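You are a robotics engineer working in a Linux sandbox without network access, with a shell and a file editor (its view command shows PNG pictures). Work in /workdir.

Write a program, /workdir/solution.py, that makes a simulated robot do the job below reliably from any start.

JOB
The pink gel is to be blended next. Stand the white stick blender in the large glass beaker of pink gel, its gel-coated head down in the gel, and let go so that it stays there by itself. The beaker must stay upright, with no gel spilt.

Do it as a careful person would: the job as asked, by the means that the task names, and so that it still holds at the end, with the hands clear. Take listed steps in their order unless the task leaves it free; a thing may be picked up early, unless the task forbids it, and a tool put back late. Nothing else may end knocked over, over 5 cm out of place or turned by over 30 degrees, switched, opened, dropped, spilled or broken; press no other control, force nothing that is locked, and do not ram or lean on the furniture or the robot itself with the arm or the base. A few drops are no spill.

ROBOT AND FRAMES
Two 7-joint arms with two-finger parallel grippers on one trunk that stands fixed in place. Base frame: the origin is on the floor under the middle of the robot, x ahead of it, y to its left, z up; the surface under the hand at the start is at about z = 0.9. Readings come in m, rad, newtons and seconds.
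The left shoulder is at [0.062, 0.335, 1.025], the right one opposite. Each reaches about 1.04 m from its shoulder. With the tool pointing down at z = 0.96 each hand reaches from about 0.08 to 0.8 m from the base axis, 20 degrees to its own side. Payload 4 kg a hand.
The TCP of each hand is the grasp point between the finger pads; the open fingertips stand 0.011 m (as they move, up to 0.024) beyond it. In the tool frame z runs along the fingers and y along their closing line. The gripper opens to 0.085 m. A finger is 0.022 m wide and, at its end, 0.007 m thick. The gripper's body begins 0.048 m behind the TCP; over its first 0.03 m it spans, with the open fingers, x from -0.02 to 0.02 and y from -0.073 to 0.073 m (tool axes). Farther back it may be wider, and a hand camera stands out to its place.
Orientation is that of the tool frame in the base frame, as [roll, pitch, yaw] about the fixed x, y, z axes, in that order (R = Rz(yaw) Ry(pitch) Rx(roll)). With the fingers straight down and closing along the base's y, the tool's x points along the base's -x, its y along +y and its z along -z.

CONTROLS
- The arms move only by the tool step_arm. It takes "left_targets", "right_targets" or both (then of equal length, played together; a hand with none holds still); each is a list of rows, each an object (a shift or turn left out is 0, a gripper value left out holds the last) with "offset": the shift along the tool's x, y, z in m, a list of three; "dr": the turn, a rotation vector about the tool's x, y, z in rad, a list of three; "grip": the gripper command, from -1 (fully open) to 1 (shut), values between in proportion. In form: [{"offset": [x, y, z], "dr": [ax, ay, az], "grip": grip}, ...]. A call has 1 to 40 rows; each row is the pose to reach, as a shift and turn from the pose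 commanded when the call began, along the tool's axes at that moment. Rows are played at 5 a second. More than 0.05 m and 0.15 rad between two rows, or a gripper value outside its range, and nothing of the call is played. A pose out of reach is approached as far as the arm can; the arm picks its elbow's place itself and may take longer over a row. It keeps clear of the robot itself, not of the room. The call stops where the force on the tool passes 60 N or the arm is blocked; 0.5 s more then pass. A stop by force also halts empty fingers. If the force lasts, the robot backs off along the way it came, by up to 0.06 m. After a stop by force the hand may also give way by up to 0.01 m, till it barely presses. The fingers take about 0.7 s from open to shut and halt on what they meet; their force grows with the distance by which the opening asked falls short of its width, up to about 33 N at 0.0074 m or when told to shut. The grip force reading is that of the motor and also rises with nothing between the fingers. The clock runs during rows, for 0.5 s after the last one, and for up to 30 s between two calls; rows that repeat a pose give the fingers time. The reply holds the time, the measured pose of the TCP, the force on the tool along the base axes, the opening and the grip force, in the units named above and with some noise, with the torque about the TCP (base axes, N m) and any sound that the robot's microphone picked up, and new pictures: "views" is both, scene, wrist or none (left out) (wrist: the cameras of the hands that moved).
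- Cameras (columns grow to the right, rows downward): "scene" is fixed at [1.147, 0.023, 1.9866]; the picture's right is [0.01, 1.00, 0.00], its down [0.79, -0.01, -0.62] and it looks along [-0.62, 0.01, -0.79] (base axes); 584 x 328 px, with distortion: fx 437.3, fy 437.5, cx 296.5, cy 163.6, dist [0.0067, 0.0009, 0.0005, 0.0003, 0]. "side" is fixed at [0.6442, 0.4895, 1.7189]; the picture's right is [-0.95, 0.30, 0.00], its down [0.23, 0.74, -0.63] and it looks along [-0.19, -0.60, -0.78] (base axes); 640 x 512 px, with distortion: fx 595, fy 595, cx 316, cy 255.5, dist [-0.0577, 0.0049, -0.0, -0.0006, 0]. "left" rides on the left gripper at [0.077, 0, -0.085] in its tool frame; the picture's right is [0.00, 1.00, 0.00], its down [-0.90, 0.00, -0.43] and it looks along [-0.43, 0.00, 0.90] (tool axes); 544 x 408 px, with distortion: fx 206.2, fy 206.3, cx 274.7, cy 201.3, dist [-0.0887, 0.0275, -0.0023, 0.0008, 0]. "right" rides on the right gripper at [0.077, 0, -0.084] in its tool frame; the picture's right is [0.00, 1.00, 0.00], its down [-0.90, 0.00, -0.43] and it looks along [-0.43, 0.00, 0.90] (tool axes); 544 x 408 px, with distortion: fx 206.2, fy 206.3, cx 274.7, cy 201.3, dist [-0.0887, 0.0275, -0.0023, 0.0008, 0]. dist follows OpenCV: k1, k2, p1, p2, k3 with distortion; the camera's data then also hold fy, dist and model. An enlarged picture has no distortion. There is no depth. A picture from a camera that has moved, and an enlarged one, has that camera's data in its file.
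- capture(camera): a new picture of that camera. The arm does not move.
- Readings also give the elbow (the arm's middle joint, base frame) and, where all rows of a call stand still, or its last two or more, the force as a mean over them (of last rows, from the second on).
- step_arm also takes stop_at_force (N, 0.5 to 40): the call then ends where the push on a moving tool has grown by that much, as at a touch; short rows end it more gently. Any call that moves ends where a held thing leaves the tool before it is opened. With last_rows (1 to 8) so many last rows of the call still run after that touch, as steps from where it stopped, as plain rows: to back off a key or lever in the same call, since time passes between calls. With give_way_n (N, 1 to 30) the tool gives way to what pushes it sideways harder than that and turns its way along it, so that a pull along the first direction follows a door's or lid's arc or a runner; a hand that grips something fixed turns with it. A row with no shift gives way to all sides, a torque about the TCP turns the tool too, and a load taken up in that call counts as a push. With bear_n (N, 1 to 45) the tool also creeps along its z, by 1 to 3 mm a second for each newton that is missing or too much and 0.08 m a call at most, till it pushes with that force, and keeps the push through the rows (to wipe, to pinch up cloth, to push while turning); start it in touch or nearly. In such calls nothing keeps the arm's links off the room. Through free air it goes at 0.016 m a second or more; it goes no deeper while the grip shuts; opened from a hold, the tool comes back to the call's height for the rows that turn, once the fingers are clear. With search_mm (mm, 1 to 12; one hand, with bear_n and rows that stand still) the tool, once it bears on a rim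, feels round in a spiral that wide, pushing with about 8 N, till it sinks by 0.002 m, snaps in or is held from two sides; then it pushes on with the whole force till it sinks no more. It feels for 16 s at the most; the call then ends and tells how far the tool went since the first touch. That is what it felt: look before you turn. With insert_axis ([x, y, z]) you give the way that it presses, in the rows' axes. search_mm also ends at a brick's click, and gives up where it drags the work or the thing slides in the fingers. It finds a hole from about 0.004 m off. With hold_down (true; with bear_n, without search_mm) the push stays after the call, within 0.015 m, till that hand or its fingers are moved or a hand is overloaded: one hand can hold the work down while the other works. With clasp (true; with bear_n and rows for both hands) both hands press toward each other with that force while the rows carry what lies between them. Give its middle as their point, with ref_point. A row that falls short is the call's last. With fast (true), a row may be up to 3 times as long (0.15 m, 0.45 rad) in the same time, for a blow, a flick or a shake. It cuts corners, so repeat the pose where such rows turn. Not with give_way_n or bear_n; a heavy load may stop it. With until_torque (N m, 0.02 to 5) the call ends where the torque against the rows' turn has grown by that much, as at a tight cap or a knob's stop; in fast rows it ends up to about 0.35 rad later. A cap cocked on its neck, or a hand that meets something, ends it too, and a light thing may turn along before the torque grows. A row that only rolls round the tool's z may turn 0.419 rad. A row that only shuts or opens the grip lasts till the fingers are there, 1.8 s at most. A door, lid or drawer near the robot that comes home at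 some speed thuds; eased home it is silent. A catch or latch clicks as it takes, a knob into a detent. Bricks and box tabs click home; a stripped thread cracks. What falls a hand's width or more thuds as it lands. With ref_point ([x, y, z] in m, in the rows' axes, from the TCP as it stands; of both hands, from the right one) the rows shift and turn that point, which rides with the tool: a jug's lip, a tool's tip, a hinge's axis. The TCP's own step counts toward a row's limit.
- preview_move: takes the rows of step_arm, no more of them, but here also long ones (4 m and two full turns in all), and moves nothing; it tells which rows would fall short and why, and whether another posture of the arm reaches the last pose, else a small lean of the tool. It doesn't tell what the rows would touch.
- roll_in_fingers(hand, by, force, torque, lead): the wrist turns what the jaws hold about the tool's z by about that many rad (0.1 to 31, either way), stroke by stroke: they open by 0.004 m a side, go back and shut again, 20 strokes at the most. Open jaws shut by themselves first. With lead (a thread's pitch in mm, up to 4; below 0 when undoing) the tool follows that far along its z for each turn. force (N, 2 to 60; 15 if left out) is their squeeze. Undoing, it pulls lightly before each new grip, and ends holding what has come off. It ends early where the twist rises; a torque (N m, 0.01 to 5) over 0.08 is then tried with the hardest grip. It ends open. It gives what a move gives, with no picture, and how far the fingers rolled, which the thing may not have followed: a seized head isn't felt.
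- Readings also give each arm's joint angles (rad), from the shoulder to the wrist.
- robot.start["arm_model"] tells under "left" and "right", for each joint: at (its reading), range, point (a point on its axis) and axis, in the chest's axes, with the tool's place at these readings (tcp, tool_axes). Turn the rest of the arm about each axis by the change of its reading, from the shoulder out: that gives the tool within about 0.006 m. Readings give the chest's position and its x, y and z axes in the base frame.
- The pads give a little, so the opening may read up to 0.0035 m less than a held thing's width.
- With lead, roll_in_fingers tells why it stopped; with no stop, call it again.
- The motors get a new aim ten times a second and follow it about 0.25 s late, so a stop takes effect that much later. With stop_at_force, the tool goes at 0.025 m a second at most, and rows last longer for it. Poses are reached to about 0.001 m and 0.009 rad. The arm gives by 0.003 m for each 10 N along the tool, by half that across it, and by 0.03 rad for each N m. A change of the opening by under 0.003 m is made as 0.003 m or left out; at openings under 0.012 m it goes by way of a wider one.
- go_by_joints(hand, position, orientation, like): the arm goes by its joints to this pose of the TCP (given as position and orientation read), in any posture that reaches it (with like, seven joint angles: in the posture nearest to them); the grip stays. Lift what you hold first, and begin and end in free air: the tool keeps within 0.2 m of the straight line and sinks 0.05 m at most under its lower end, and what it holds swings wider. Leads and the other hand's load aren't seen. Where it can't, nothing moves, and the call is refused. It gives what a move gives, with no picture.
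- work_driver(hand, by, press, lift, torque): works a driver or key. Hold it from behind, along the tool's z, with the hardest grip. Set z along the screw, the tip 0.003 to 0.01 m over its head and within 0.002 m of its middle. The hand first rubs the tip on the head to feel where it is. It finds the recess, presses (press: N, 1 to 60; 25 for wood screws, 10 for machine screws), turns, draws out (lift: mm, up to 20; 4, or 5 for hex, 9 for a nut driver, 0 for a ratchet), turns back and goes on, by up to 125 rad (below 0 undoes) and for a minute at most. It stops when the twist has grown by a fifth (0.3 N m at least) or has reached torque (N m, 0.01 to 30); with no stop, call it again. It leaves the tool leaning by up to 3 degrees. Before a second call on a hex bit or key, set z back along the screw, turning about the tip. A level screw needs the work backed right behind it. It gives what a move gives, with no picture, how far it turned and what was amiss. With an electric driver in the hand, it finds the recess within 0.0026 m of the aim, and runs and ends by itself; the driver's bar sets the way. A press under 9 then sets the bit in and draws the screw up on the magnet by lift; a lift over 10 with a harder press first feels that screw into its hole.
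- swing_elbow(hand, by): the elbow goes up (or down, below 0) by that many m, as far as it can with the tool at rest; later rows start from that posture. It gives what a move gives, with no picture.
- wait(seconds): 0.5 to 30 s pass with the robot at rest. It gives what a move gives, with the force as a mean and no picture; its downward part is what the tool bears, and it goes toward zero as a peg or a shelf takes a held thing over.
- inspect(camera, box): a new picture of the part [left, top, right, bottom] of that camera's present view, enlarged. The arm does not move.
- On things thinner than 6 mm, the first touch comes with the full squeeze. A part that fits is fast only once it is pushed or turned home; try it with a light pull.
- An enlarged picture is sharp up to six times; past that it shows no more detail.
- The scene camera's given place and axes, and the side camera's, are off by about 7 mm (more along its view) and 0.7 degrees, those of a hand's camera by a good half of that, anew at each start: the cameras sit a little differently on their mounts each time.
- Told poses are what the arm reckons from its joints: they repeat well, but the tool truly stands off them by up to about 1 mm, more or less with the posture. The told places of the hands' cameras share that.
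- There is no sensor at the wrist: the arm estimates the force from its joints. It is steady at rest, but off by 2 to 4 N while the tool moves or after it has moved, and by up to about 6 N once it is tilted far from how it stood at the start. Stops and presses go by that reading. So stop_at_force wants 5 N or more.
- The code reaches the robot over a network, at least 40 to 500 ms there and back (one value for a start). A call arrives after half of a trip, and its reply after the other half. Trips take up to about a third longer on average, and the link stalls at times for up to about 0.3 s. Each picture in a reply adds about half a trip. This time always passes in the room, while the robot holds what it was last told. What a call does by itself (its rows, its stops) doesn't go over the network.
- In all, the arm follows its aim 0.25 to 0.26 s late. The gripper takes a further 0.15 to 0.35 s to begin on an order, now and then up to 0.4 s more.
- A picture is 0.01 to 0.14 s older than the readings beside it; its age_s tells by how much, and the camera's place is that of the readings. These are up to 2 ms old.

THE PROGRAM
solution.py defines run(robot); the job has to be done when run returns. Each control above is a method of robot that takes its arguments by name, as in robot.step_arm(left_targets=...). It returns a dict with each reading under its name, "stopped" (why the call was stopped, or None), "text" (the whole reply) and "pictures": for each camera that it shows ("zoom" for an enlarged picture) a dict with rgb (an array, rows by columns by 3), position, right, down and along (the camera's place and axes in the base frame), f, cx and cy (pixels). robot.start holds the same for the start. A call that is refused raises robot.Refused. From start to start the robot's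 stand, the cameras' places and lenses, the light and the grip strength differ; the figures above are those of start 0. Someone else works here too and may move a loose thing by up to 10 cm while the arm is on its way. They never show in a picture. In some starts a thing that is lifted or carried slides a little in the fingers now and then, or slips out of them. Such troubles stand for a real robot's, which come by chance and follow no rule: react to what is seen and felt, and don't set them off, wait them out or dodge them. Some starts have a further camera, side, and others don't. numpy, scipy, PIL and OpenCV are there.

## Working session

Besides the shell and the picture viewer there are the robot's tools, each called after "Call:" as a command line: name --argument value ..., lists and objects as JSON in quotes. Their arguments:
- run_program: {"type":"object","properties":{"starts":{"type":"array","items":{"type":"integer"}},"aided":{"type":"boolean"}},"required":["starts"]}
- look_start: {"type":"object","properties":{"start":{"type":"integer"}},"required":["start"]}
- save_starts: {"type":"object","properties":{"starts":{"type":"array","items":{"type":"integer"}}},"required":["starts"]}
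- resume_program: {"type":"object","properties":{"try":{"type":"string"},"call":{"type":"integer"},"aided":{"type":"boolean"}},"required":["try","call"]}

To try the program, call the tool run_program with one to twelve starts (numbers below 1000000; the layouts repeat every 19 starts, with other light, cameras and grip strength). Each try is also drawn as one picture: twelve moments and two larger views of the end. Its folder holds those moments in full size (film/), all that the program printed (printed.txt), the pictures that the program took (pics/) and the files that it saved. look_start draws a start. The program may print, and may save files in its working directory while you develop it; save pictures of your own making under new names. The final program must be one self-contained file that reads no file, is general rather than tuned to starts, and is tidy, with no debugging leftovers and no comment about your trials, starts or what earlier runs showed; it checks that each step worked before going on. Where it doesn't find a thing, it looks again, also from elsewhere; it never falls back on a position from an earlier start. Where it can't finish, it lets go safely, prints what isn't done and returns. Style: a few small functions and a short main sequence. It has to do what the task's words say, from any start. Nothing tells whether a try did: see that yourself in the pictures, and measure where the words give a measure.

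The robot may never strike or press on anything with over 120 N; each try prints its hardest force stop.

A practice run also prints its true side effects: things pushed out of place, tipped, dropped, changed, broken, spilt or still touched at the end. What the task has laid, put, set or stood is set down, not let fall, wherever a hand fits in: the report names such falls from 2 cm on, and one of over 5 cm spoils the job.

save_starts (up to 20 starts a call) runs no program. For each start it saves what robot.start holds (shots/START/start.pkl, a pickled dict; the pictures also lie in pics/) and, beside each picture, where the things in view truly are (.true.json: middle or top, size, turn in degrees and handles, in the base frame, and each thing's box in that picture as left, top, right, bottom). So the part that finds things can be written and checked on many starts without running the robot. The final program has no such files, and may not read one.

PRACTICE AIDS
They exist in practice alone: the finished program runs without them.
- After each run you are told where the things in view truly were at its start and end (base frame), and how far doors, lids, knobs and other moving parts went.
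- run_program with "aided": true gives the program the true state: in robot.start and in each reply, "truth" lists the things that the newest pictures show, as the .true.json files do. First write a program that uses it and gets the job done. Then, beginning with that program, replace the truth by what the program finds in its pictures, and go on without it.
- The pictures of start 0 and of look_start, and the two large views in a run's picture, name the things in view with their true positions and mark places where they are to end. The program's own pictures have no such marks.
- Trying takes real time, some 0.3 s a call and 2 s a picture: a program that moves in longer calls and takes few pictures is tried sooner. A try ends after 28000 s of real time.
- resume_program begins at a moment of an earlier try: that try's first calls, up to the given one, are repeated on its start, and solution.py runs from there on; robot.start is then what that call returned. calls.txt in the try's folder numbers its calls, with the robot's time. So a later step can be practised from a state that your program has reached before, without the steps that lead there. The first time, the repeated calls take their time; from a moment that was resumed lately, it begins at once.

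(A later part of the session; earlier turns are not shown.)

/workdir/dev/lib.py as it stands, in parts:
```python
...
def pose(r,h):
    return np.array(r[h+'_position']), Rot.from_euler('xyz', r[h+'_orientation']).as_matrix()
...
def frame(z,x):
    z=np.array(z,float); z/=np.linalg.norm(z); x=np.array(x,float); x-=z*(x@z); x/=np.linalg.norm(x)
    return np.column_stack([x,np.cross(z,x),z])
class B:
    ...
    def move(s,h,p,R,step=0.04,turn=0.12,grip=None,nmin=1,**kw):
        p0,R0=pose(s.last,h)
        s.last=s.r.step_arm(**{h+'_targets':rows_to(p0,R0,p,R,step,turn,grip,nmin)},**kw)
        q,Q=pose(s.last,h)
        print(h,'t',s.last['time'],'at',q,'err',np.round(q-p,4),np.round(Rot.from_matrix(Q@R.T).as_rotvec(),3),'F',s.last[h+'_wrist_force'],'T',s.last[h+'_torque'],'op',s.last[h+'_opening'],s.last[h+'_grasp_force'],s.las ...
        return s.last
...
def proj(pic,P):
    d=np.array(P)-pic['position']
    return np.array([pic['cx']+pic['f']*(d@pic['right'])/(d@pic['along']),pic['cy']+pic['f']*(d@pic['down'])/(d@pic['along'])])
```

View /workdir/runs/003_start0/film.png

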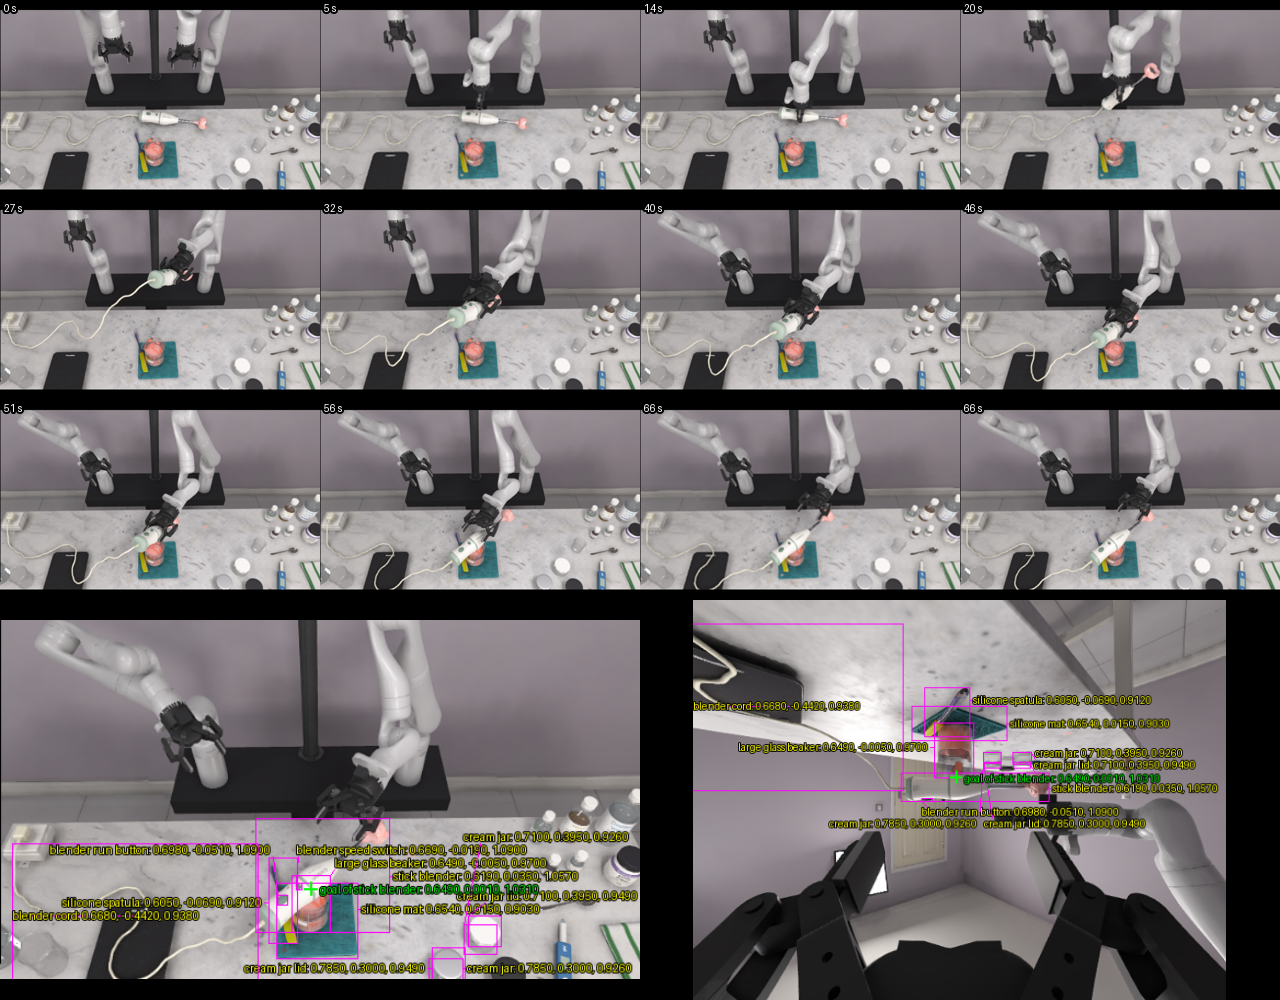

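```bash
cd /workdir; ls runs/003_start0/pics | grep png | tr '\n' ' '; cat > dev/prof.py <<'EOF'
import pickle,cv2,numpy as np
exec(open('dev/lib.py').read())
o=pickle.load(open('runs/002_start0/explore.pkl','rb'))
c=np.array([0.444,0.084,0.931]); a=np.array([0.156,0.988,0]); n=np.array([0.988,-0.156,0])
S,T=np.meshgrid(np.arange(-0.2,0.2,0.00025),np.arange(-0.045,0.045,0.00025))
P=c+S[...,None]*a+T[...,None]*n
outs=[]
for k in ['blender_top','body_top']:
    u,v=proj(o[k],P)
    im=cv2.remap(o[k]['rgb'][:,:,::-1].copy(),u.astype('f4'),v.astype('f4'),cv2.INTER_CUBIC)
    for s in np.arange(-0.2,0.2,0.02):
        x=int((s+0.2)/0.00025); cv2.line(im,(x,0),(x,360),(255,0,0),1); cv2.putText(im,'%d'%round(s*1000),(x+2,12),0,0.45,(0,0,255),1)
    for t in (-0.03,0,0.03):
        y=int((t+0.045)/0.00025); cv2.line(im,(0,y),(1600,y),(255,0,0),1)
    outs.append(im)
import glob
fs=sorted(glob.glob('runs/003_start0/pics/*left.png'))[2:6]
outs.append(np.hstack([cv2.resize(cv2.imread(f),(400,300)) for f in fs])); print(fs)
cv2.imwrite('pics/e.png',np.vstack(outs))
EOF
python3 dev/prof.py
```

```text
000_left.png 000_right.png 000_scene.png 000_side.png 002_left.png 004_left.png 006_left.png 009_left.png 009_scene.png 014_left.png 014_scene.png 016_left.png 016_scene.png 019_right.png 019_scene.png 020_left.png 020_scene.png 022_left.png 022_scene.png 024_left.png 024_scene.png 026_left.png 026_scene.png 028_left.png 028_scene.png 031_right.png ['runs/003_start0/pics/004_left.png', 'runs/003_start0/pics/006_left.png', 'runs/003_start0/pics/009_left.png', 'runs/003_start0/pics/014_left.png']
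```

View /workdir/pics/e.png

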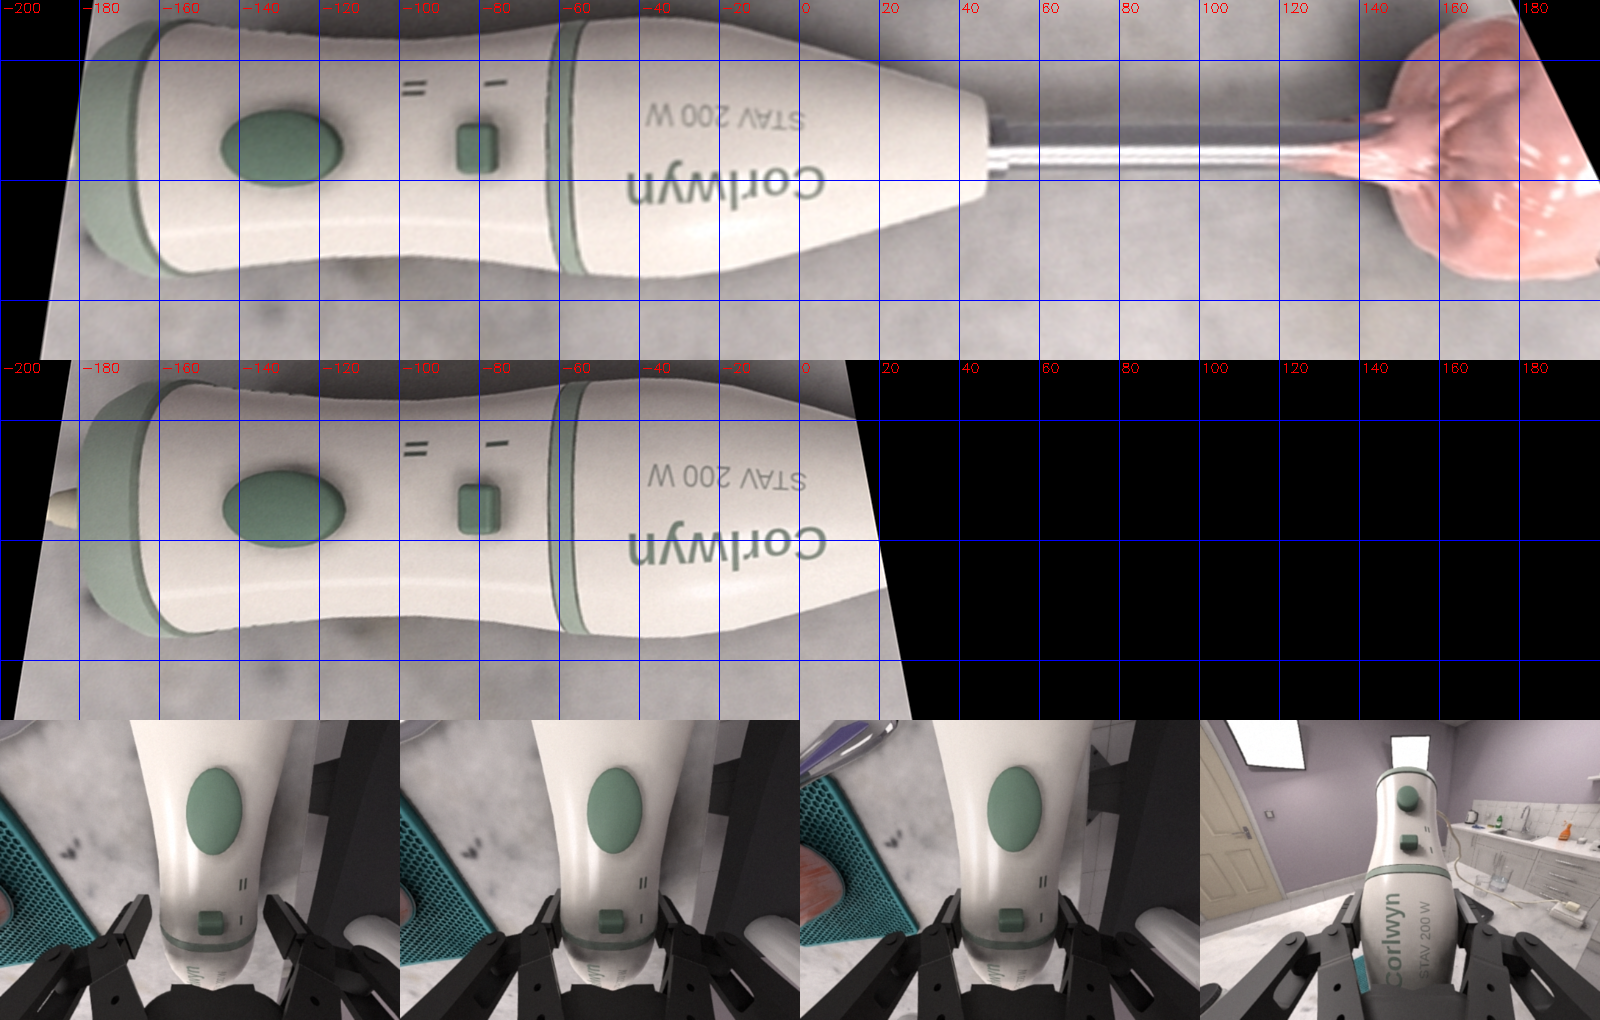

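```bash
cd /workdir; cat >> dev/lib.py <<'EOF'
def truth(r,name='stick blender'):
    for t in r.get('truth') or []:
        if t['name']==name: return t
def axis_truth(r):
    t=truth(r); d=truth(r,'beater disc')
    if t is None: return None
    c=np.array(t['centre'])
    if d is not None:
        a=np.array(d['centre'])-c
        return c,a/np.linalg.norm(a)
    return c,None
EOF
cat dev/lib.py > solution.py; cat >> solution.py <<'EOF'
def run(robot):
    b=B(robot)
    c,a=axis_truth(robot.start)
    def wait(h='left',s=1.5):
        r=robot.wait(seconds=s); b.last=r; print('   wait',r[h+'_position'],r[h+'_wrist_force'],r[h+'_torque'],r[h+'_opening'],r[h+'_grasp_force'])
    def look():
        r=robot.capture(camera='side'); x=axis_truth(r); print('      LOOK',x[0],np.round(x[1],3) if x[1] is not None else truth(r)); return x
    b.move('right',[0.2,-0.36,1.2],frame([0.4,0,-1],[-1,0,0]))
    first=True
    for S in (-0.105,-0.09,-0.078,-0.066,-0.12):
        print('S',S)
        a[2]=0
        R=frame([0,0,-1],-a)
        g=c+a*S; g[2]=0.931
        b.move('left',g+[0,0,0.1],R,grip=-1)
        b.move('left',g,R,step=0.03)
        b.move('left',g,R,grip=1,nmin=6); wait(); look()
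        b.move('left',g+[0,0,0.02],R,step=0.01); wait(); look()
        b.move('left',g+[0,0,0.06],R,step=0.02); wait(s=3); look()
        b.move('left',g+[0,0,0.0],R,step=0.01)
        b.move('left',g,R,grip=-1,nmin=6)
        b.move('left',g+[0,0,0.1],R,grip=-1)
        c,a2=look()
        if a2 is not None: a=a2
EOF
```

```text
(no output)
```

Call:
run_program --starts '[0]' --aided true

```text
start 0: the program ran to its end; ended at 119 s after 76 calls; force stops 0; side effects: none; picture: runs/004_start0/film.png
truly, at the start (base frame, m): stick blender middle [0.444, 0.084, 0.931], turned 171.0 degrees; large glass beaker middle [0.65, -0.006, 0.97], turned 90.0 degrees; blender speed switch middle [0.433, 0.011, 0.961], slid to 0.0 (shut 0.0, open 0.013); blender run button middle [0.426, -0.032, 0.96], slid to -0.0 (shut 0.0, open 0.003); beater disc middle [0.47, 0.251, 0.931], turned to -0.0 degrees (shut 0.0, open 360.0); silicone spatula middle [0.607, -0.071, 0.912], turned 16.0 degrees
truly, at the end (base frame, m): stick blender middle [0.444, 0.081, 0.931], turned 171.0 degrees; large glass beaker middle [0.65, -0.006, 0.97], turned 90.0 degrees; blender run button middle [0.426, -0.035, 0.96], slid to -0.0 (shut 0.0, open 0.003); blender speed switch middle [0.433, 0.008, 0.961], slid to 0.0 (shut 0.0, open 0.013); silicone spatula middle [0.607, -0.071, 0.912], turned 16.0 degrees; silicone mat middle [0.655, 0.014, 0.903], turned 92.0 degrees; beater disc middle [0.47, 0.248, 0.931], turned to 0.1 degrees (shut 0.0, open 360.0); blender cord middle [0.485, -0.463, 0.908]
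truly, parts that move: blender speed switch slides from 0 (shut) to 13 (open) mm: 0 at the start, 0 to 0 on the way, 0 at the end; blender run button slides from 0 (shut) to 3 (open) mm: -0 at the start, -0 to -0 on the way, -0 at the end; beater disc turns from 0 (shut) to 360 (open) degrees: -0 at the start, -0 to 0.1 on the way, 0.1 at the end
, 1.3, -0.6] T [-0.2, 0.09, -0.02] op 0.0852 0.1 None J [0.738, 0.52, -0.082, 1.213, 0.045, 1.412, 0.906] elbow [0.2183, 0.1929, 1.39]
left t 97.2 at [ 0.4266 -0.0358  0.9304] err [ 0.0004 -0.0001 -0.0006] [-0.003  0.002 -0.004] F [0.7, 0.8, -0.1] T [-0.08, 0.11, -0.13] op 0.0852 0.1 None J [0.724, 0.593, -0.094, 1.424, 0.054, 1.127, 0.897] elbow [0.2389, 0.1791, 1.3739]
left t 100.5 at [ 0.4257 -0.0359  0.9307] err [-0.0005 -0.0002 -0.0003] [-0.004  0.002  0.005] F [-0.3, 0.8, 0.0] T [-0.05, -0.01, -0.11] op 0.0564 32.5 None J [0.724, 0.592, -0.093, 1.424, 0.052, 1.127, 0.89] elbow [0.2389, 0.1791, 1.3739]
   wait [0.4257, -0.0359, 0.9307] [-0.6, 1.0, -0.1] [-0.07, 0.0, -0.11] 0.0564 32.3
      LOOK [0.444 0.083 0.931] [0.148 0.989 0.   ]
left t 104.9 at [ 0.4266 -0.0355  0.9518] err [0.0004 0.0002 0.0008] [ 0.012 -0.     0.004] F [0.6, -0.1, -7.4] T [-0.09, 0.09, -0.13] op 0.056 31.6 None J [0.733, 0.578, -0.091, 1.375, 0.063, 1.199, 0.883] elbow [0.234, 0.1811, 1.3781]
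   wait [0.4267, -0.0355, 0.9518] [0.3, -0.3, -7.2] [-0.01, 0.07, -0.11] 0.056 31.9
      LOOK [0.444 0.083 0.943] {'name': 'stick blender', 'centre': [0.444, 0.083, 0.943], 'size': [0.062, 0.062, 0.36], 'yaw': 172.0, 'tilt': 86, 'foot_top_z': [0.9, 0.986]}
left t 108.5 at [ 0.4257 -0.0349  0.9914] err [-0.0005  0.0008  0.0004] [-0.007 -0.003 -0.004] F [1.1, 0.7, -9.0] T [-0.16, 0.1, -0.25] op 0.056 32.0 None J [0.719, 0.532, -0.105, 1.321, 0.051, 1.283, 0.901] elbow [0.2241, 0.194, 1.388]
   wait [0.4257, -0.0351, 0.9911] [0.6, 0.3, -8.9] [-0.11, 0.11, -0.18] 0.056 32.1
      LOOK [0.443 0.08  0.965] {'name': 'stick blender', 'centre': [0.443, 0.08, 0.965], 'size': [0.062, 0.062, 0.36], 'yaw': 171.0, 'tilt': 79, 'foot_top_z': [0.9, 1.031]}
left t 114.4 at [ 0.426  -0.0354  0.9316] err [-0.0002  0.0003  0.0006] [-0.    -0.002 -0.004] F [-0.4, -0.2, -2.6] T [0.3, 0.08, -0.08] op 0.056 30.2 None J [0.721, 0.59, -0.105, 1.424, 0.066, 1.129, 0.887] elbow [0.2392, 0.1798, 1.3749]
left t 116.9 at [ 0.426  -0.0357  0.9306] err [-0.0002 -0.     -0.0004] [-0.    -0.002 -0.004] F [-0.9, 0.0, 1.5] T [0.1, -0.07, -0.1] op 0.0852 0.0 None J [0.719, 0.592, -0.105, 1.424, 0.066, 1.127, 0.888] elbow [0.24, 0.1799, 1.374]
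left t 118.9 at [ 0.427  -0.0362  1.0295] err [ 0.0008 -0.0005 -0.0015] [-0.003  0.004  0.002] F [0.3, 1.0, 0.6] T [-0.12, 0.05, -0.15] op 0.0852 0.1 None J [0.712, 0.525, -0.12, 1.211, 0.056, 1.41, 0.894] elbow [0.2231, 0.1971, 1.3891]
      LOOK [0.444 0.081 0.931] [0.154 0.988 0.   ]
```

```bash
cd /workdir; grep -v '^left' $(ls -d runs/* | tail -1)/printed.txt | cut -c1-200
```

```text
right t 2.2 at [ 0.2001 -0.3605  1.1995] err [ 0.0001 -0.0005 -0.0005] [ 0.003 -0.001  0.003] F [0.2, 0.2, -0.4] T [-0.38, 0.05, 0.03] op 0.0852 0.1 None J [0.59, -0.714, 0.136, 1.806, 0.258, 1.691, 2
S -0.105
   wait [0.428, -0.0199, 0.9314] [-0.1, 0.5, -1.0] [-0.18, 0.06, -0.03] 0.0524 32.5
      LOOK [0.444 0.084 0.931] [0.154 0.988 0.   ]
   wait [0.4284, -0.0191, 0.951] [0.5, 0.7, -9.0] [-0.24, 0.16, -0.13] 0.0524 31.9
      LOOK [0.444 0.085 0.943] {'name': 'stick blender', 'centre': [0.444, 0.085, 0.943], 'size': [0.062, 0.062, 0.36], 'yaw': 171.0, 'tilt': 86, 'foot_top_z': [0.9, 0.986]}
   wait [0.4278, -0.0203, 0.9904] [0.7, -0.3, -9.0] [-0.43, 0.32, -0.02] 0.0524 32.8
      LOOK [0.444 0.084 0.982] {'name': 'stick blender', 'centre': [0.444, 0.084, 0.982], 'size': [0.062, 0.062, 0.36], 'yaw': 171.0, 'tilt': 86, 'foot_top_z': [0.939, 1.025]}
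      LOOK [0.444 0.084 0.931] [0.148 0.989 0.   ]
S -0.09
   wait [0.4305, -0.0044, 0.9326] [-0.5, 3.2, 4.2] [0.06, 0.15, -0.01] 0.0548 32.7
      LOOK [0.444 0.083 0.931] [0.16  0.987 0.   ]
   wait [0.4306, -0.0064, 0.9493] [0.9, -0.1, -9.9] [-0.06, 0.39, -0.08] 0.0548 32.5
      LOOK [0.444 0.082 0.943] {'name': 'stick blender', 'centre': [0.444, 0.082, 0.943], 'size': [0.062, 0.062, 0.36], 'yaw': 171.0, 'tilt': 86, 'foot_top_z': [0.9, 0.985]}
   wait [0.4307, -0.0048, 0.9912] [0.9, 0.0, -8.8] [-0.04, 0.21, -0.11] 0.0548 32.5
      LOOK [0.445 0.084 0.971] {'name': 'stick blender', 'centre': [0.445, 0.084, 0.971], 'size': [0.062, 0.062, 0.36], 'yaw': 171.0, 'tilt': 77, 'foot_top_z': [0.9, 1.043]}
      LOOK [0.444 0.083 0.931] [0.148 0.989 0.   ]
S -0.078
   wait [0.4323, 0.0055, 0.9309] [-2.2, -1.3, 0.8] [-0.12, 0.12, -0.21] 0.0572 32.2
      LOOK [0.444 0.083 0.931] {'name': 'stick blender', 'centre': [0.444, 0.083, 0.931], 'size': [0.062, 0.062, 0.36], 'yaw': 171.0, 'tilt': 90, 'foot_top_z': [0.9, 0.962]}
   wait [0.4333, 0.0061, 0.9515] [-0.9, 0.9, -9.3] [-0.21, -0.09, -0.15] 0.0572 32.6
      LOOK [0.445 0.084 0.951] [ 0.148  0.989 -0.006]
   wait [0.4322, 0.0062, 0.9909] [0.6, -0.7, -9.8] [-0.01, 0.25, -0.14] 0.0572 32.2
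      LOOK [0.444 0.084 0.991] [ 0.148  0.989 -0.006]
      LOOK [0.444 0.083 0.931] [0.154 0.988 0.   ]
S -0.066
   wait [0.4341, 0.0181, 0.9308] [0.2, 0.4, 1.7] [-0.13, 0.19, -0.15] 0.06 32.3
      LOOK [0.444 0.083 0.931] [0.154 0.988 0.   ]
   wait [0.4337, 0.0178, 0.9511] [-0.3, 0.4, -9.6] [-0.06, 0.09, -0.22] 0.06 32.4
      LOOK [0.444 0.083 0.95 ] {'name': 'stick blender', 'centre': [0.444, 0.083, 0.95], 'size': [0.062, 0.062, 0.36], 'yaw': 171.0, 'tilt': 89, 'foot_top_z': [0.917, 0.984]}
   wait [0.4347, 0.0172, 0.9913] [0.7, 0.1, -9.8] [-0.06, 0.18, -0.2] 0.06 32.8
      LOOK [0.445 0.082 0.991] [ 0.148  0.989 -0.006]
      LOOK [0.444 0.083 0.931] [0.148 0.989 0.   ]
S -0.12
   wait [0.4257, -0.0359, 0.9307] [-0.6, 1.0, -0.1] [-0.07, 0.0, -0.11] 0.0564 32.3
      LOOK [0.444 0.083 0.931] [0.148 0.989 0.   ]
   wait [0.4267, -0.0355, 0.9518] [0.3, -0.3, -7.2] [-0.01, 0.07, -0.11] 0.056 31.9
      LOOK [0.444 0.083 0.943] {'name': 'stick blender', 'centre': [0.444, 0.083, 0.943], 'size': [0.062, 0.062, 0.36], 'yaw': 172.0, 'tilt': 86, 'foot_top_z': [0.9, 0.986]}
   wait [0.4257, -0.0351, 0.9911] [0.6, 0.3, -8.9] [-0.11, 0.11, -0.18] 0.056 32.1
      LOOK [0.443 0.08  0.965] {'name': 'stick blender', 'centre': [0.443, 0.08, 0.965], 'size': [0.062, 0.062, 0.36], 'yaw': 171.0, 'tilt': 79, 'foot_top_z': [0.9, 1.031]}
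      LOOK [0.444 0.081 0.931] [0.154 0.988 0.   ]
```

```bash
cd /workdir; cat >> dev/lib.py <<'EOF'
def axis2(r):
    t=truth(r)
    if t is None: return None
    c=np.array(t['centre'])
    for n in ('blender speed switch','beater disc'):
        d=truth(r,n)
        if d is not None:
            a=-np.array(d['axis']); return c,a/np.linalg.norm(a)
    return None
def play(b,h,poses,**kw):
    for i in range(0,len(poses),40):
        p0,R0=pose(b.last,h)
        rows=[{'offset':(R0.T@(p-p0)).tolist(),'dr':Rot.from_matrix(R0.T@R).as_rotvec().tolist()} for p,R in poses[i:i+40]]
        b.last=b.r.step_arm(**{h+'_targets':rows},**kw)
        q,Q=pose(b.last,h)
        print('play t',b.last['time'],q,np.round(q-poses[min(i+39,len(poses)-1)][0],4),b.last['stopped'],b.last[h+'_wrist_force'],b.last[h+'_opening'],b.last[h+'_joint angles'])
EOF
cat dev/lib.py > solution.py; cat >> solution.py <<'EOF'
def run(robot):
    b=B(robot)
    st={}
    def wait(h='left',s=1.0):
        r=robot.wait(seconds=s); b.last=r; print('   wait',r[h+'_position'],r[h+'_wrist_force'],r[h+'_torque'],r[h+'_opening'],r[h+'_grasp_force'])
    def look(tag=''):
        got=None;k=None
        for cam in ('scene','right','left'):
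            r=robot.capture(camera=cam); x=axis2(r)
            got=got or x; k=k or truth(r,'large glass beaker')
            if got and k: break
        if k: st['k']=np.array(k['centre'])+0.0065*np.array([np.cos(np.radians(k['yaw'])),np.sin(np.radians(k['yaw'])),0])
        p,R=pose(b.last,'left')
        print('      LOOK',tag,'t',b.last['time'],got[0],np.round(got[1],3),'beaker',k and (k['centre'],k['yaw'],k['tilt']),'inhand',np.round(R.T@(got[0]-p),4),np.round(R.T@got[1],3)); return got
    c,a=look('start')
    b.move('right',[0.2,-0.36,1.2],frame([0.4,0,-1],[-1,0,0]))
    S=-0.102
    for i in range(3):
        a[2]=0
        R=frame([0,0,-1],-a)
        g=c+a*S; g[2]=0.931
        b.move('left',g+[0,0,0.08],R,grip=-1)
        c2,a=look('hover')
        if np.linalg.norm(c2-c)<0.003: break
        c=c2
    b.move('left',g,R,step=0.03); look('down')
    b.move('left',g,R,grip=1,nmin=6); wait(); look('gripped')
    L=0.18-S
    az0=np.arctan2(-a[1],-a[0]); az1=np.radians(-35)
    poses=[]
    for t in np.linspace(0,1,31)[1:]:
        th=t*np.pi/2
        Rt=Rot.from_rotvec([0,0,(az1-az0)*t**2]).as_matrix()@R@Rot.from_rotvec([0,th,0]).as_matrix()
        p=g+[0.03*t**2,0.08*t,0]; p[2]=0.9+L*np.sin(th)+0.031*np.cos(th)+0.02*min(1,t*5)
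        poses.append((p,Rt))
    play(b,'left',poses); wait(); c,a=look('upright')
    Rv=poses[-1][1]; p=poses[-1][0].copy(); p[2]=1.033+0.025+L
    b.move('left',p,Rv,step=0.025); look('raised')
    b.move('right',[0.33,-0.25,1.12],frame([0.7,0.6,-0.45],[0,0,-1]))
    def aim(z,**kw):
        c,a=look('aim')
        p,R=pose(b.last,'left')
        Q=Rot.align_vectors([[0,0,-1]],[a])[0].as_matrix()
        tip=c+0.18*a
        b.move('left',np.array([*st['k'][:2],z])+Q@(p-tip),Q@R,**kw)
    aim(1.058,step=0.02); aim(1.058,step=0.02,views='both')
    aim(0.99,step=0.01,stop_at_force=6); wait()
    aim(0.925,step=0.01,stop_at_force=6); wait()
    aim(0.90,step=0.002,stop_at_force=6); wait(); look('bottom')
    print(b.last['text'])
    p,Q=pose(b.last,'left')
    b.last=robot.step_arm(left_targets=[{'grip':g} for g in np.linspace(-0.2,-1,10)]); wait(); look('opened')
    b.move('left',p-0.12*Q[:,2],Q,step=0.015,views='both'); wait(s=5)
    look('end')
EOF
```

```text
(no output)
```

Call:
run_program --starts '[0]' --aided true

```text
start 0: the program ran to its end; ended at 59 s after 35 calls; force stops 0; side effects: none; picture: runs/005_start0/film.png
truly, at the start (base frame, m): stick blender middle [0.444, 0.084, 0.931], turned 171.0 degrees; large glass beaker middle [0.65, -0.006, 0.97], turned 90.0 degrees; blender speed switch middle [0.433, 0.011, 0.961], slid to 0.0 (shut 0.0, open 0.013); blender run button middle [0.426, -0.032, 0.96], slid to -0.0 (shut 0.0, open 0.003); beater disc middle [0.47, 0.251, 0.931], turned to -0.0 degrees (shut 0.0, open 360.0); silicone spatula middle [0.607, -0.071, 0.912], turned 16.0 degrees
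truly, at the end (base frame, m): stick blender middle [0.65, 0.0, 1.09], turned -125.0 degrees; large glass beaker middle [0.65, -0.006, 0.97], turned 90.0 degrees; blender run button middle [0.627, 0.016, 1.208], slid to -0.0 (shut 0.0, open 0.003); blender speed switch middle [0.626, 0.017, 1.165], slid to -0.0 (shut 0.0, open 0.013); beater disc middle [0.65, 0.0, 0.922], turned to -0.0 degrees (shut 0.0, open 360.0); blender cord middle [0.611, -0.369, 1.052]; silicone mat middle [0.655, 0.014, 0.903], turned 92.0 degrees; silicone spatula middle [0.607, -0.071, 0.912], turned 16.0 degrees; cream jar lid middle [0.785, 0.3, 0.949], turned 100.0 degrees; cream jar middle [0.785, 0.3, 0.926], turned 100.0 degrees; cream jar lid middle [0.71, 0.395, 0.949], turned 160.0 degrees
truly, parts that move: blender speed switch slides from 0 (shut) to 13 (open) mm: 0 at the start, 0 to 0 on the way, -0 at the end; blender run button slides from 0 (shut) to 3 (open) mm: -0 at the start, -0 to -0 on the way, -0 at the end; beater disc turns from 0 (shut) to 360 (open) degrees: -0 at the start, -0 to -0 on the way, -0 at the end
25, 0.4] op 0.0524 32.9 None J [0.552, 0.276, 0.155, 1.932, -2.747, 0.565, 2.789] elbow [0.1611, 0.2738, 1.4289]
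   wait [0.6473, 0.0013, 1.2094] [1.8, -3.9, -9.3] [0.31, -0.33, 0.33] 0.0524 33.0
      LOOK aim t 41.2 [6.490e-01 1.000e-03 1.105e+00] [-0.    0.01 -1.  ] beaker ([0.65, -0.006, 0.97], 90.0, 0) inhand [-0.1036 -0.      0.0134] [-0.994 -0.002  0.108]
left t 44.3 at [0.6488 0.0015 1.195 ] err [ 0.0005 -0.0003  0.0106] [ 0.004 -0.001 -0.003] F [1.9, -3.5, -5.0] T [0.32, -0.38, 0.31] op 0.0524 32.4 stopped in row 11 (left hand): the force on the tool changed by as much as was asked; the commanded pose now lies on the row's line, as far along as the tool got J [0.693, 0.305, 0.342, 1.96, -2.709, 0.635, 2.712] elbow [0.162, 0.2521, 1.4251]
   wait [0.6488, 0.0015, 1.195] [1.9, -3.5, -5.2] [0.31, -0.37, 0.31] 0.0524 32.4
      LOOK bottom t 46.0 [0.65 0.   1.09] [-0. -0. -1.] beaker ([0.65, -0.006, 0.97], 90.0, 0) inhand [-0.1042  0.0007  0.0133] [-0.994  0.002  0.11 ]
time: 46.0
left_position: [0.6488, 0.0015, 1.195]
left_orientation: [-3.124, -1.461, -0.627]
left_wrist_force: [1.9, -3.5, -5.2]
left_mean force: [2.02, -3.53, -5.08]
left_torque: [0.31, -0.37, 0.31]
left_opening: 0.0524
left_grasp_force: 32.4
left_joint angles: [0.693, 0.305, 0.342, 1.96, -2.709, 0.635, 2.71]
left_elbow: [0.162, 0.2521, 1.4251]
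right_position: [0.3305, -0.2504, 1.1202]
right_orientation: [-3.126, 1.116, -2.421]
right_wrist_force: [-2.0, -1.7, 0.8]
right_mean force: [-1.89, -1.77, 0.98]
right_torque: [-0.26, 0.09, -0.06]
right_opening: 0.0852
right_grasp_force: 0.0
right_joint angles: [1.274, -1.129, 0.466, 2.492, 0.853, 0.667, 2.672]
right_elbow: [-0.045, -0.694, 1.2069]
chest position: [0.0002, 0.0, 1.0247]
chest axes: [[1.0, 0.0, -0.0001], [0.0, 1.0, 0.0], [0.0001, 0.0, 1.0]]
   wait [0.6487, 0.002, 1.1949] [1.1, -5.5, -0.9] [0.21, -0.39, 0.6] 0.0852 0.0
      LOOK opened t 50.8 [0.65 0.   1.09] [-0. -0. -1.] beaker ([0.65, -0.006, 0.97], 90.0, 0) inhand [-0.1041  0.001   0.0135] [-0.994  0.001  0.108]
left t 53.2 at [0.5507 0.0699 1.2078] err [-0.0003  0.0001 -0.0003] [-0.003 -0.002 -0.002] F [1.5, -4.7, -0.3] T [0.34, -0.35, 0.29] op 0.0852 0.1 None J [0.695, 0.024, 0.37, 2.257, -2.663, 0.658, 2.775] elbow [0.0742, 0.326, 1.445]
   wait [0.5507, 0.0696, 1.2087] [1.4, -5.0, -0.5] [0.34, -0.37, 0.33] 0.0852 0.1
      LOOK end t 59.1 [0.65 0.   1.09] [-0. -0. -1.] beaker ([0.65, -0.006, 0.97], 90.0, 0) inhand [-1.051e-01  1.000e-04  1.332e-01] [-0.994  0.001  0.107]
```

```bash
cd /workdir; cat $(ls -d runs/* | tail -1)/printed.txt | cut -c1-230 | grep -v '^right_\|^chest'
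```

```text
      LOOK start t 0.0 [0.444 0.084 0.931] [ 0.15   0.989 -0.   ] beaker ([0.65, -0.006, 0.97], 90.0, 0) inhand [-0.0935 -0.053   0.2922] [-0.148  0.989  0.001]
right t 2.4 at [ 0.2    -0.3603  1.1997] err [ 0.     -0.0003 -0.0003] [ 0.005 -0.     0.003] F [-0.3, -0.7, -0.2] T [-0.28, 0.06, 0.05] op 0.0852 0.1 None J [0.592, -0.712, 0.138, 1.805, 0.257, 1.693, 2.747] elbow [-0.1649, -0.48
left t 5.5 at [ 0.4286 -0.0166  1.0107] err [-0.0001  0.0002 -0.0003] [0.002 0.    0.005] F [0.6, 0.1, 0.6] T [0.03, 0.09, -0.07] op 0.0852 0.1 None J [0.709, 0.501, -0.073, 1.311, 0.037, 1.333, 0.934] elbow [0.216, 0.2029, 1.394]
      LOOK hover t 5.5 [0.444 0.084 0.931] [ 0.15   0.989 -0.   ] beaker ([0.65, -0.006, 0.97], 90.0, 0) inhand [-0.1016 -0.0007  0.0799] [-1.    -0.005  0.002]
left t 6.9 at [ 0.4287 -0.0174  0.9306] err [-0.     -0.0006 -0.0004] [ 0.002  0.001 -0.007] F [0.1, -0.1, 1.0] T [0.05, 0.07, -0.07] op 0.0852 0.0 None J [0.717, 0.569, -0.058, 1.464, 0.035, 1.112, 0.946] elbow [0.234, 0.185, 1.3
      LOOK down t 6.9 [0.444 0.084 0.931] [ 0.15   0.989 -0.   ] beaker ([0.65, -0.006, 0.97], 90.0, 0) inhand [-0.1025  0.0008 -0.0002] [-1.     0.007  0.002]
left t 9.5 at [ 0.4283 -0.0172  0.9309] err [-0.0004 -0.0004 -0.0001] [-0.002  0.001  0.002] F [-0.3, -0.2, 1.0] T [-0.02, 0.1, -0.15] op 0.0524 32.3 None J [0.716, 0.565, -0.058, 1.47, 0.033, 1.107, 0.941] elbow [0.2331, 0.187, 1
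   wait [0.4282, -0.0173, 0.9309] [0.0, -0.6, 1.2] [0.11, 0.12, -0.13] 0.0524 32.5
      LOOK gripped t 11.2 [0.444 0.084 0.931] [ 0.15   0.989 -0.   ] beaker ([0.65, -0.006, 0.97], 90.0, 0) inhand [-0.1025 -0.0007 -0.0003] [-1.    -0.002 -0.002]
play t 18.4 [0.4592 0.0641 1.2013] [ 0.0005  0.0009 -0.0007] None [1.2, -4.8, -10.4] 0.0524 [-0.279, -0.075, -0.744, 2.505, -2.944, 0.892, 2.965]
   wait [0.4591, 0.0646, 1.202] [1.8, -4.3, -10.1] [0.34, -0.38, 0.53] 0.0524 32.5
      LOOK upright t 20.0 [0.469 0.057 1.098] [ 0.09  -0.06  -0.994] beaker ([0.65, -0.006, 0.97], 90.0, 0) inhand [-0.104   0.0005  0.0125] [-0.994 -0.003  0.109]
left t 22.1 at [0.4587 0.0634 1.34  ] err [-0.      0.0002  0.    ] [-0.002  0.001  0.001] F [1.0, -4.4, -10.0] T [0.32, -0.38, 0.42] op 0.0524 32.5 None J [-0.094, -0.356, -0.403, 2.154, -2.304, 0.435, 2.204] elbow [-0.089, 0.321
      LOOK raised t 22.1 [0.47  0.056 1.236] [ 0.09  -0.07  -0.993] beaker ([0.65, -0.006, 0.97], 90.0, 0) inhand [-0.104  -0.0006  0.0134] [-0.994  0.004  0.114]
right t 24.8 at [ 0.3294 -0.2503  1.1198] err [-0.0006 -0.0003 -0.0002] [-0.007 -0.001  0.002] F [-2.0, -3.3, -0.9] T [0.0, -0.1, 0.16] op 0.0852 0.1 None J [1.274, -1.131, 0.463, 2.492, 0.848, 0.67, 2.674] elbow [-0.0451, -0.6949
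      LOOK aim t 24.8 [0.47  0.055 1.236] [ 0.09  -0.07  -0.993] beaker ([0.65, -0.006, 0.97], 90.0, 0) inhand [-0.1043  0.0003  0.0139] [-0.994  0.003  0.112]
left t 28.5 at [0.6485 0.0022 1.3441] err [0.0003 0.0005 0.0009] [ 0.002 -0.002  0.001] F [1.6, -5.8, -10.5] T [0.35, -0.49, 0.52] op 0.0524 32.5 None J [-0.119, 0.195, -0.66, 1.611, -2.492, 0.096, 2.628] elbow [0.137, 0.3461, 1.4
      LOOK aim t 28.5 [6.500e-01 1.000e-03 1.239e+00] [-0. -0. -1.] beaker ([0.65, -0.006, 0.97], 90.0, 0) inhand [-0.1042  0.0007  0.0136] [-0.994  0.006  0.111]
left t 30.4 at [6.476e-01 1.100e-03 1.342e+00] err [-0.0009 -0.0006 -0.0011] [-0.001 -0.001 -0.001] F [1.6, -4.0, -9.8] T [0.38, -0.41, 0.39] op 0.0524 32.8 None J [-0.089, 0.192, -0.628, 1.62, -2.508, 0.106, 2.637] elbow [0.1361,
      LOOK aim t 30.4 [0.649 0.    1.238] [-0. -0. -1.] beaker ([0.65, -0.006, 0.97], 90.0, 0) inhand [-0.1032  0.0007  0.0131] [-0.994  0.005  0.109]
left t 34.3 at [0.6491 0.0014 1.2738] err [ 0.0005 -0.0002 -0.0002] [ 0.001  0.002 -0.001] F [0.7, -5.4, -8.0] T [0.51, -0.09, 0.62] op 0.0524 32.3 None J [0.321, 0.202, -0.127, 1.794, -2.658, 0.344, 2.731] elbow [0.141, 0.3089, 1
   wait [0.6492, 0.0017, 1.2743] [0.8, -5.0, -7.8] [0.53, -0.08, 0.59] 0.0524 32.6
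      LOOK aim t 35.9 [6.51e-01 1.00e-03 1.17e+00] [-0. -0. -1.] beaker ([0.65, -0.006, 0.97], 90.0, 0) inhand [-1.035e-01  1.000e-04  1.330e-02] [-0.994  0.006  0.109]
left t 39.5 at [0.6482 0.0014 1.2084] err [ 0.      0.0002 -0.0009] [ 0.001  0.002 -0.002] F [1.6, -4.0, -8.4] T [0.39, -0.25, 0.4] op 0.0524 32.9 None J [0.552, 0.276, 0.155, 1.932, -2.747, 0.565, 2.789] elbow [0.1611, 0.2738, 1.
   wait [0.6473, 0.0013, 1.2094] [1.8, -3.9, -9.3] [0.31, -0.33, 0.33] 0.0524 33.0
      LOOK aim t 41.2 [6.490e-01 1.000e-03 1.105e+00] [-0.    0.01 -1.  ] beaker ([0.65, -0.006, 0.97], 90.0, 0) inhand [-0.1036 -0.      0.0134] [-0.994 -0.002  0.108]
left t 44.3 at [0.6488 0.0015 1.195 ] err [ 0.0005 -0.0003  0.0106] [ 0.004 -0.001 -0.003] F [1.9, -3.5, -5.0] T [0.32, -0.38, 0.31] op 0.0524 32.4 stopped in row 11 (left hand): the force on the tool changed by as much as was ask
   wait [0.6488, 0.0015, 1.195] [1.9, -3.5, -5.2] [0.31, -0.37, 0.31] 0.0524 32.4
      LOOK bottom t 46.0 [0.65 0.   1.09] [-0. -0. -1.] beaker ([0.65, -0.006, 0.97], 90.0, 0) inhand [-0.1042  0.0007  0.0133] [-0.994  0.002  0.11 ]
time: 46.0
left_position: [0.6488, 0.0015, 1.195]
left_orientation: [-3.124, -1.461, -0.627]
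left_wrist_force: [1.9, -3.5, -5.2]
left_mean force: [2.02, -3.53, -5.08]
left_torque: [0.31, -0.37, 0.31]
left_opening: 0.0524
left_grasp_force: 32.4
left_joint angles: [0.693, 0.305, 0.342, 1.96, -2.709, 0.635, 2.71]
left_elbow: [0.162, 0.2521, 1.4251]
   wait [0.6487, 0.002, 1.1949] [1.1, -5.5, -0.9] [0.21, -0.39, 0.6] 0.0852 0.0
      LOOK opened t 50.8 [0.65 0.   1.09] [-0. -0. -1.] beaker ([0.65, -0.006, 0.97], 90.0, 0) inhand [-0.1041  0.001   0.0135] [-0.994  0.001  0.108]
left t 53.2 at [0.5507 0.0699 1.2078] err [-0.0003  0.0001 -0.0003] [-0.003 -0.002 -0.002] F [1.5, -4.7, -0.3] T [0.34, -0.35, 0.29] op 0.0852 0.1 None J [0.695, 0.024, 0.37, 2.257, -2.663, 0.658, 2.775] elbow [0.0742, 0.326, 1.44
   wait [0.5507, 0.0696, 1.2087] [1.4, -5.0, -0.5] [0.34, -0.37, 0.33] 0.0852 0.1
      LOOK end t 59.1 [0.65 0.   1.09] [-0. -0. -1.] beaker ([0.65, -0.006, 0.97], 90.0, 0) inhand [-1.051e-01  1.000e-04  1.332e-01] [-0.994  0.001  0.107]
```

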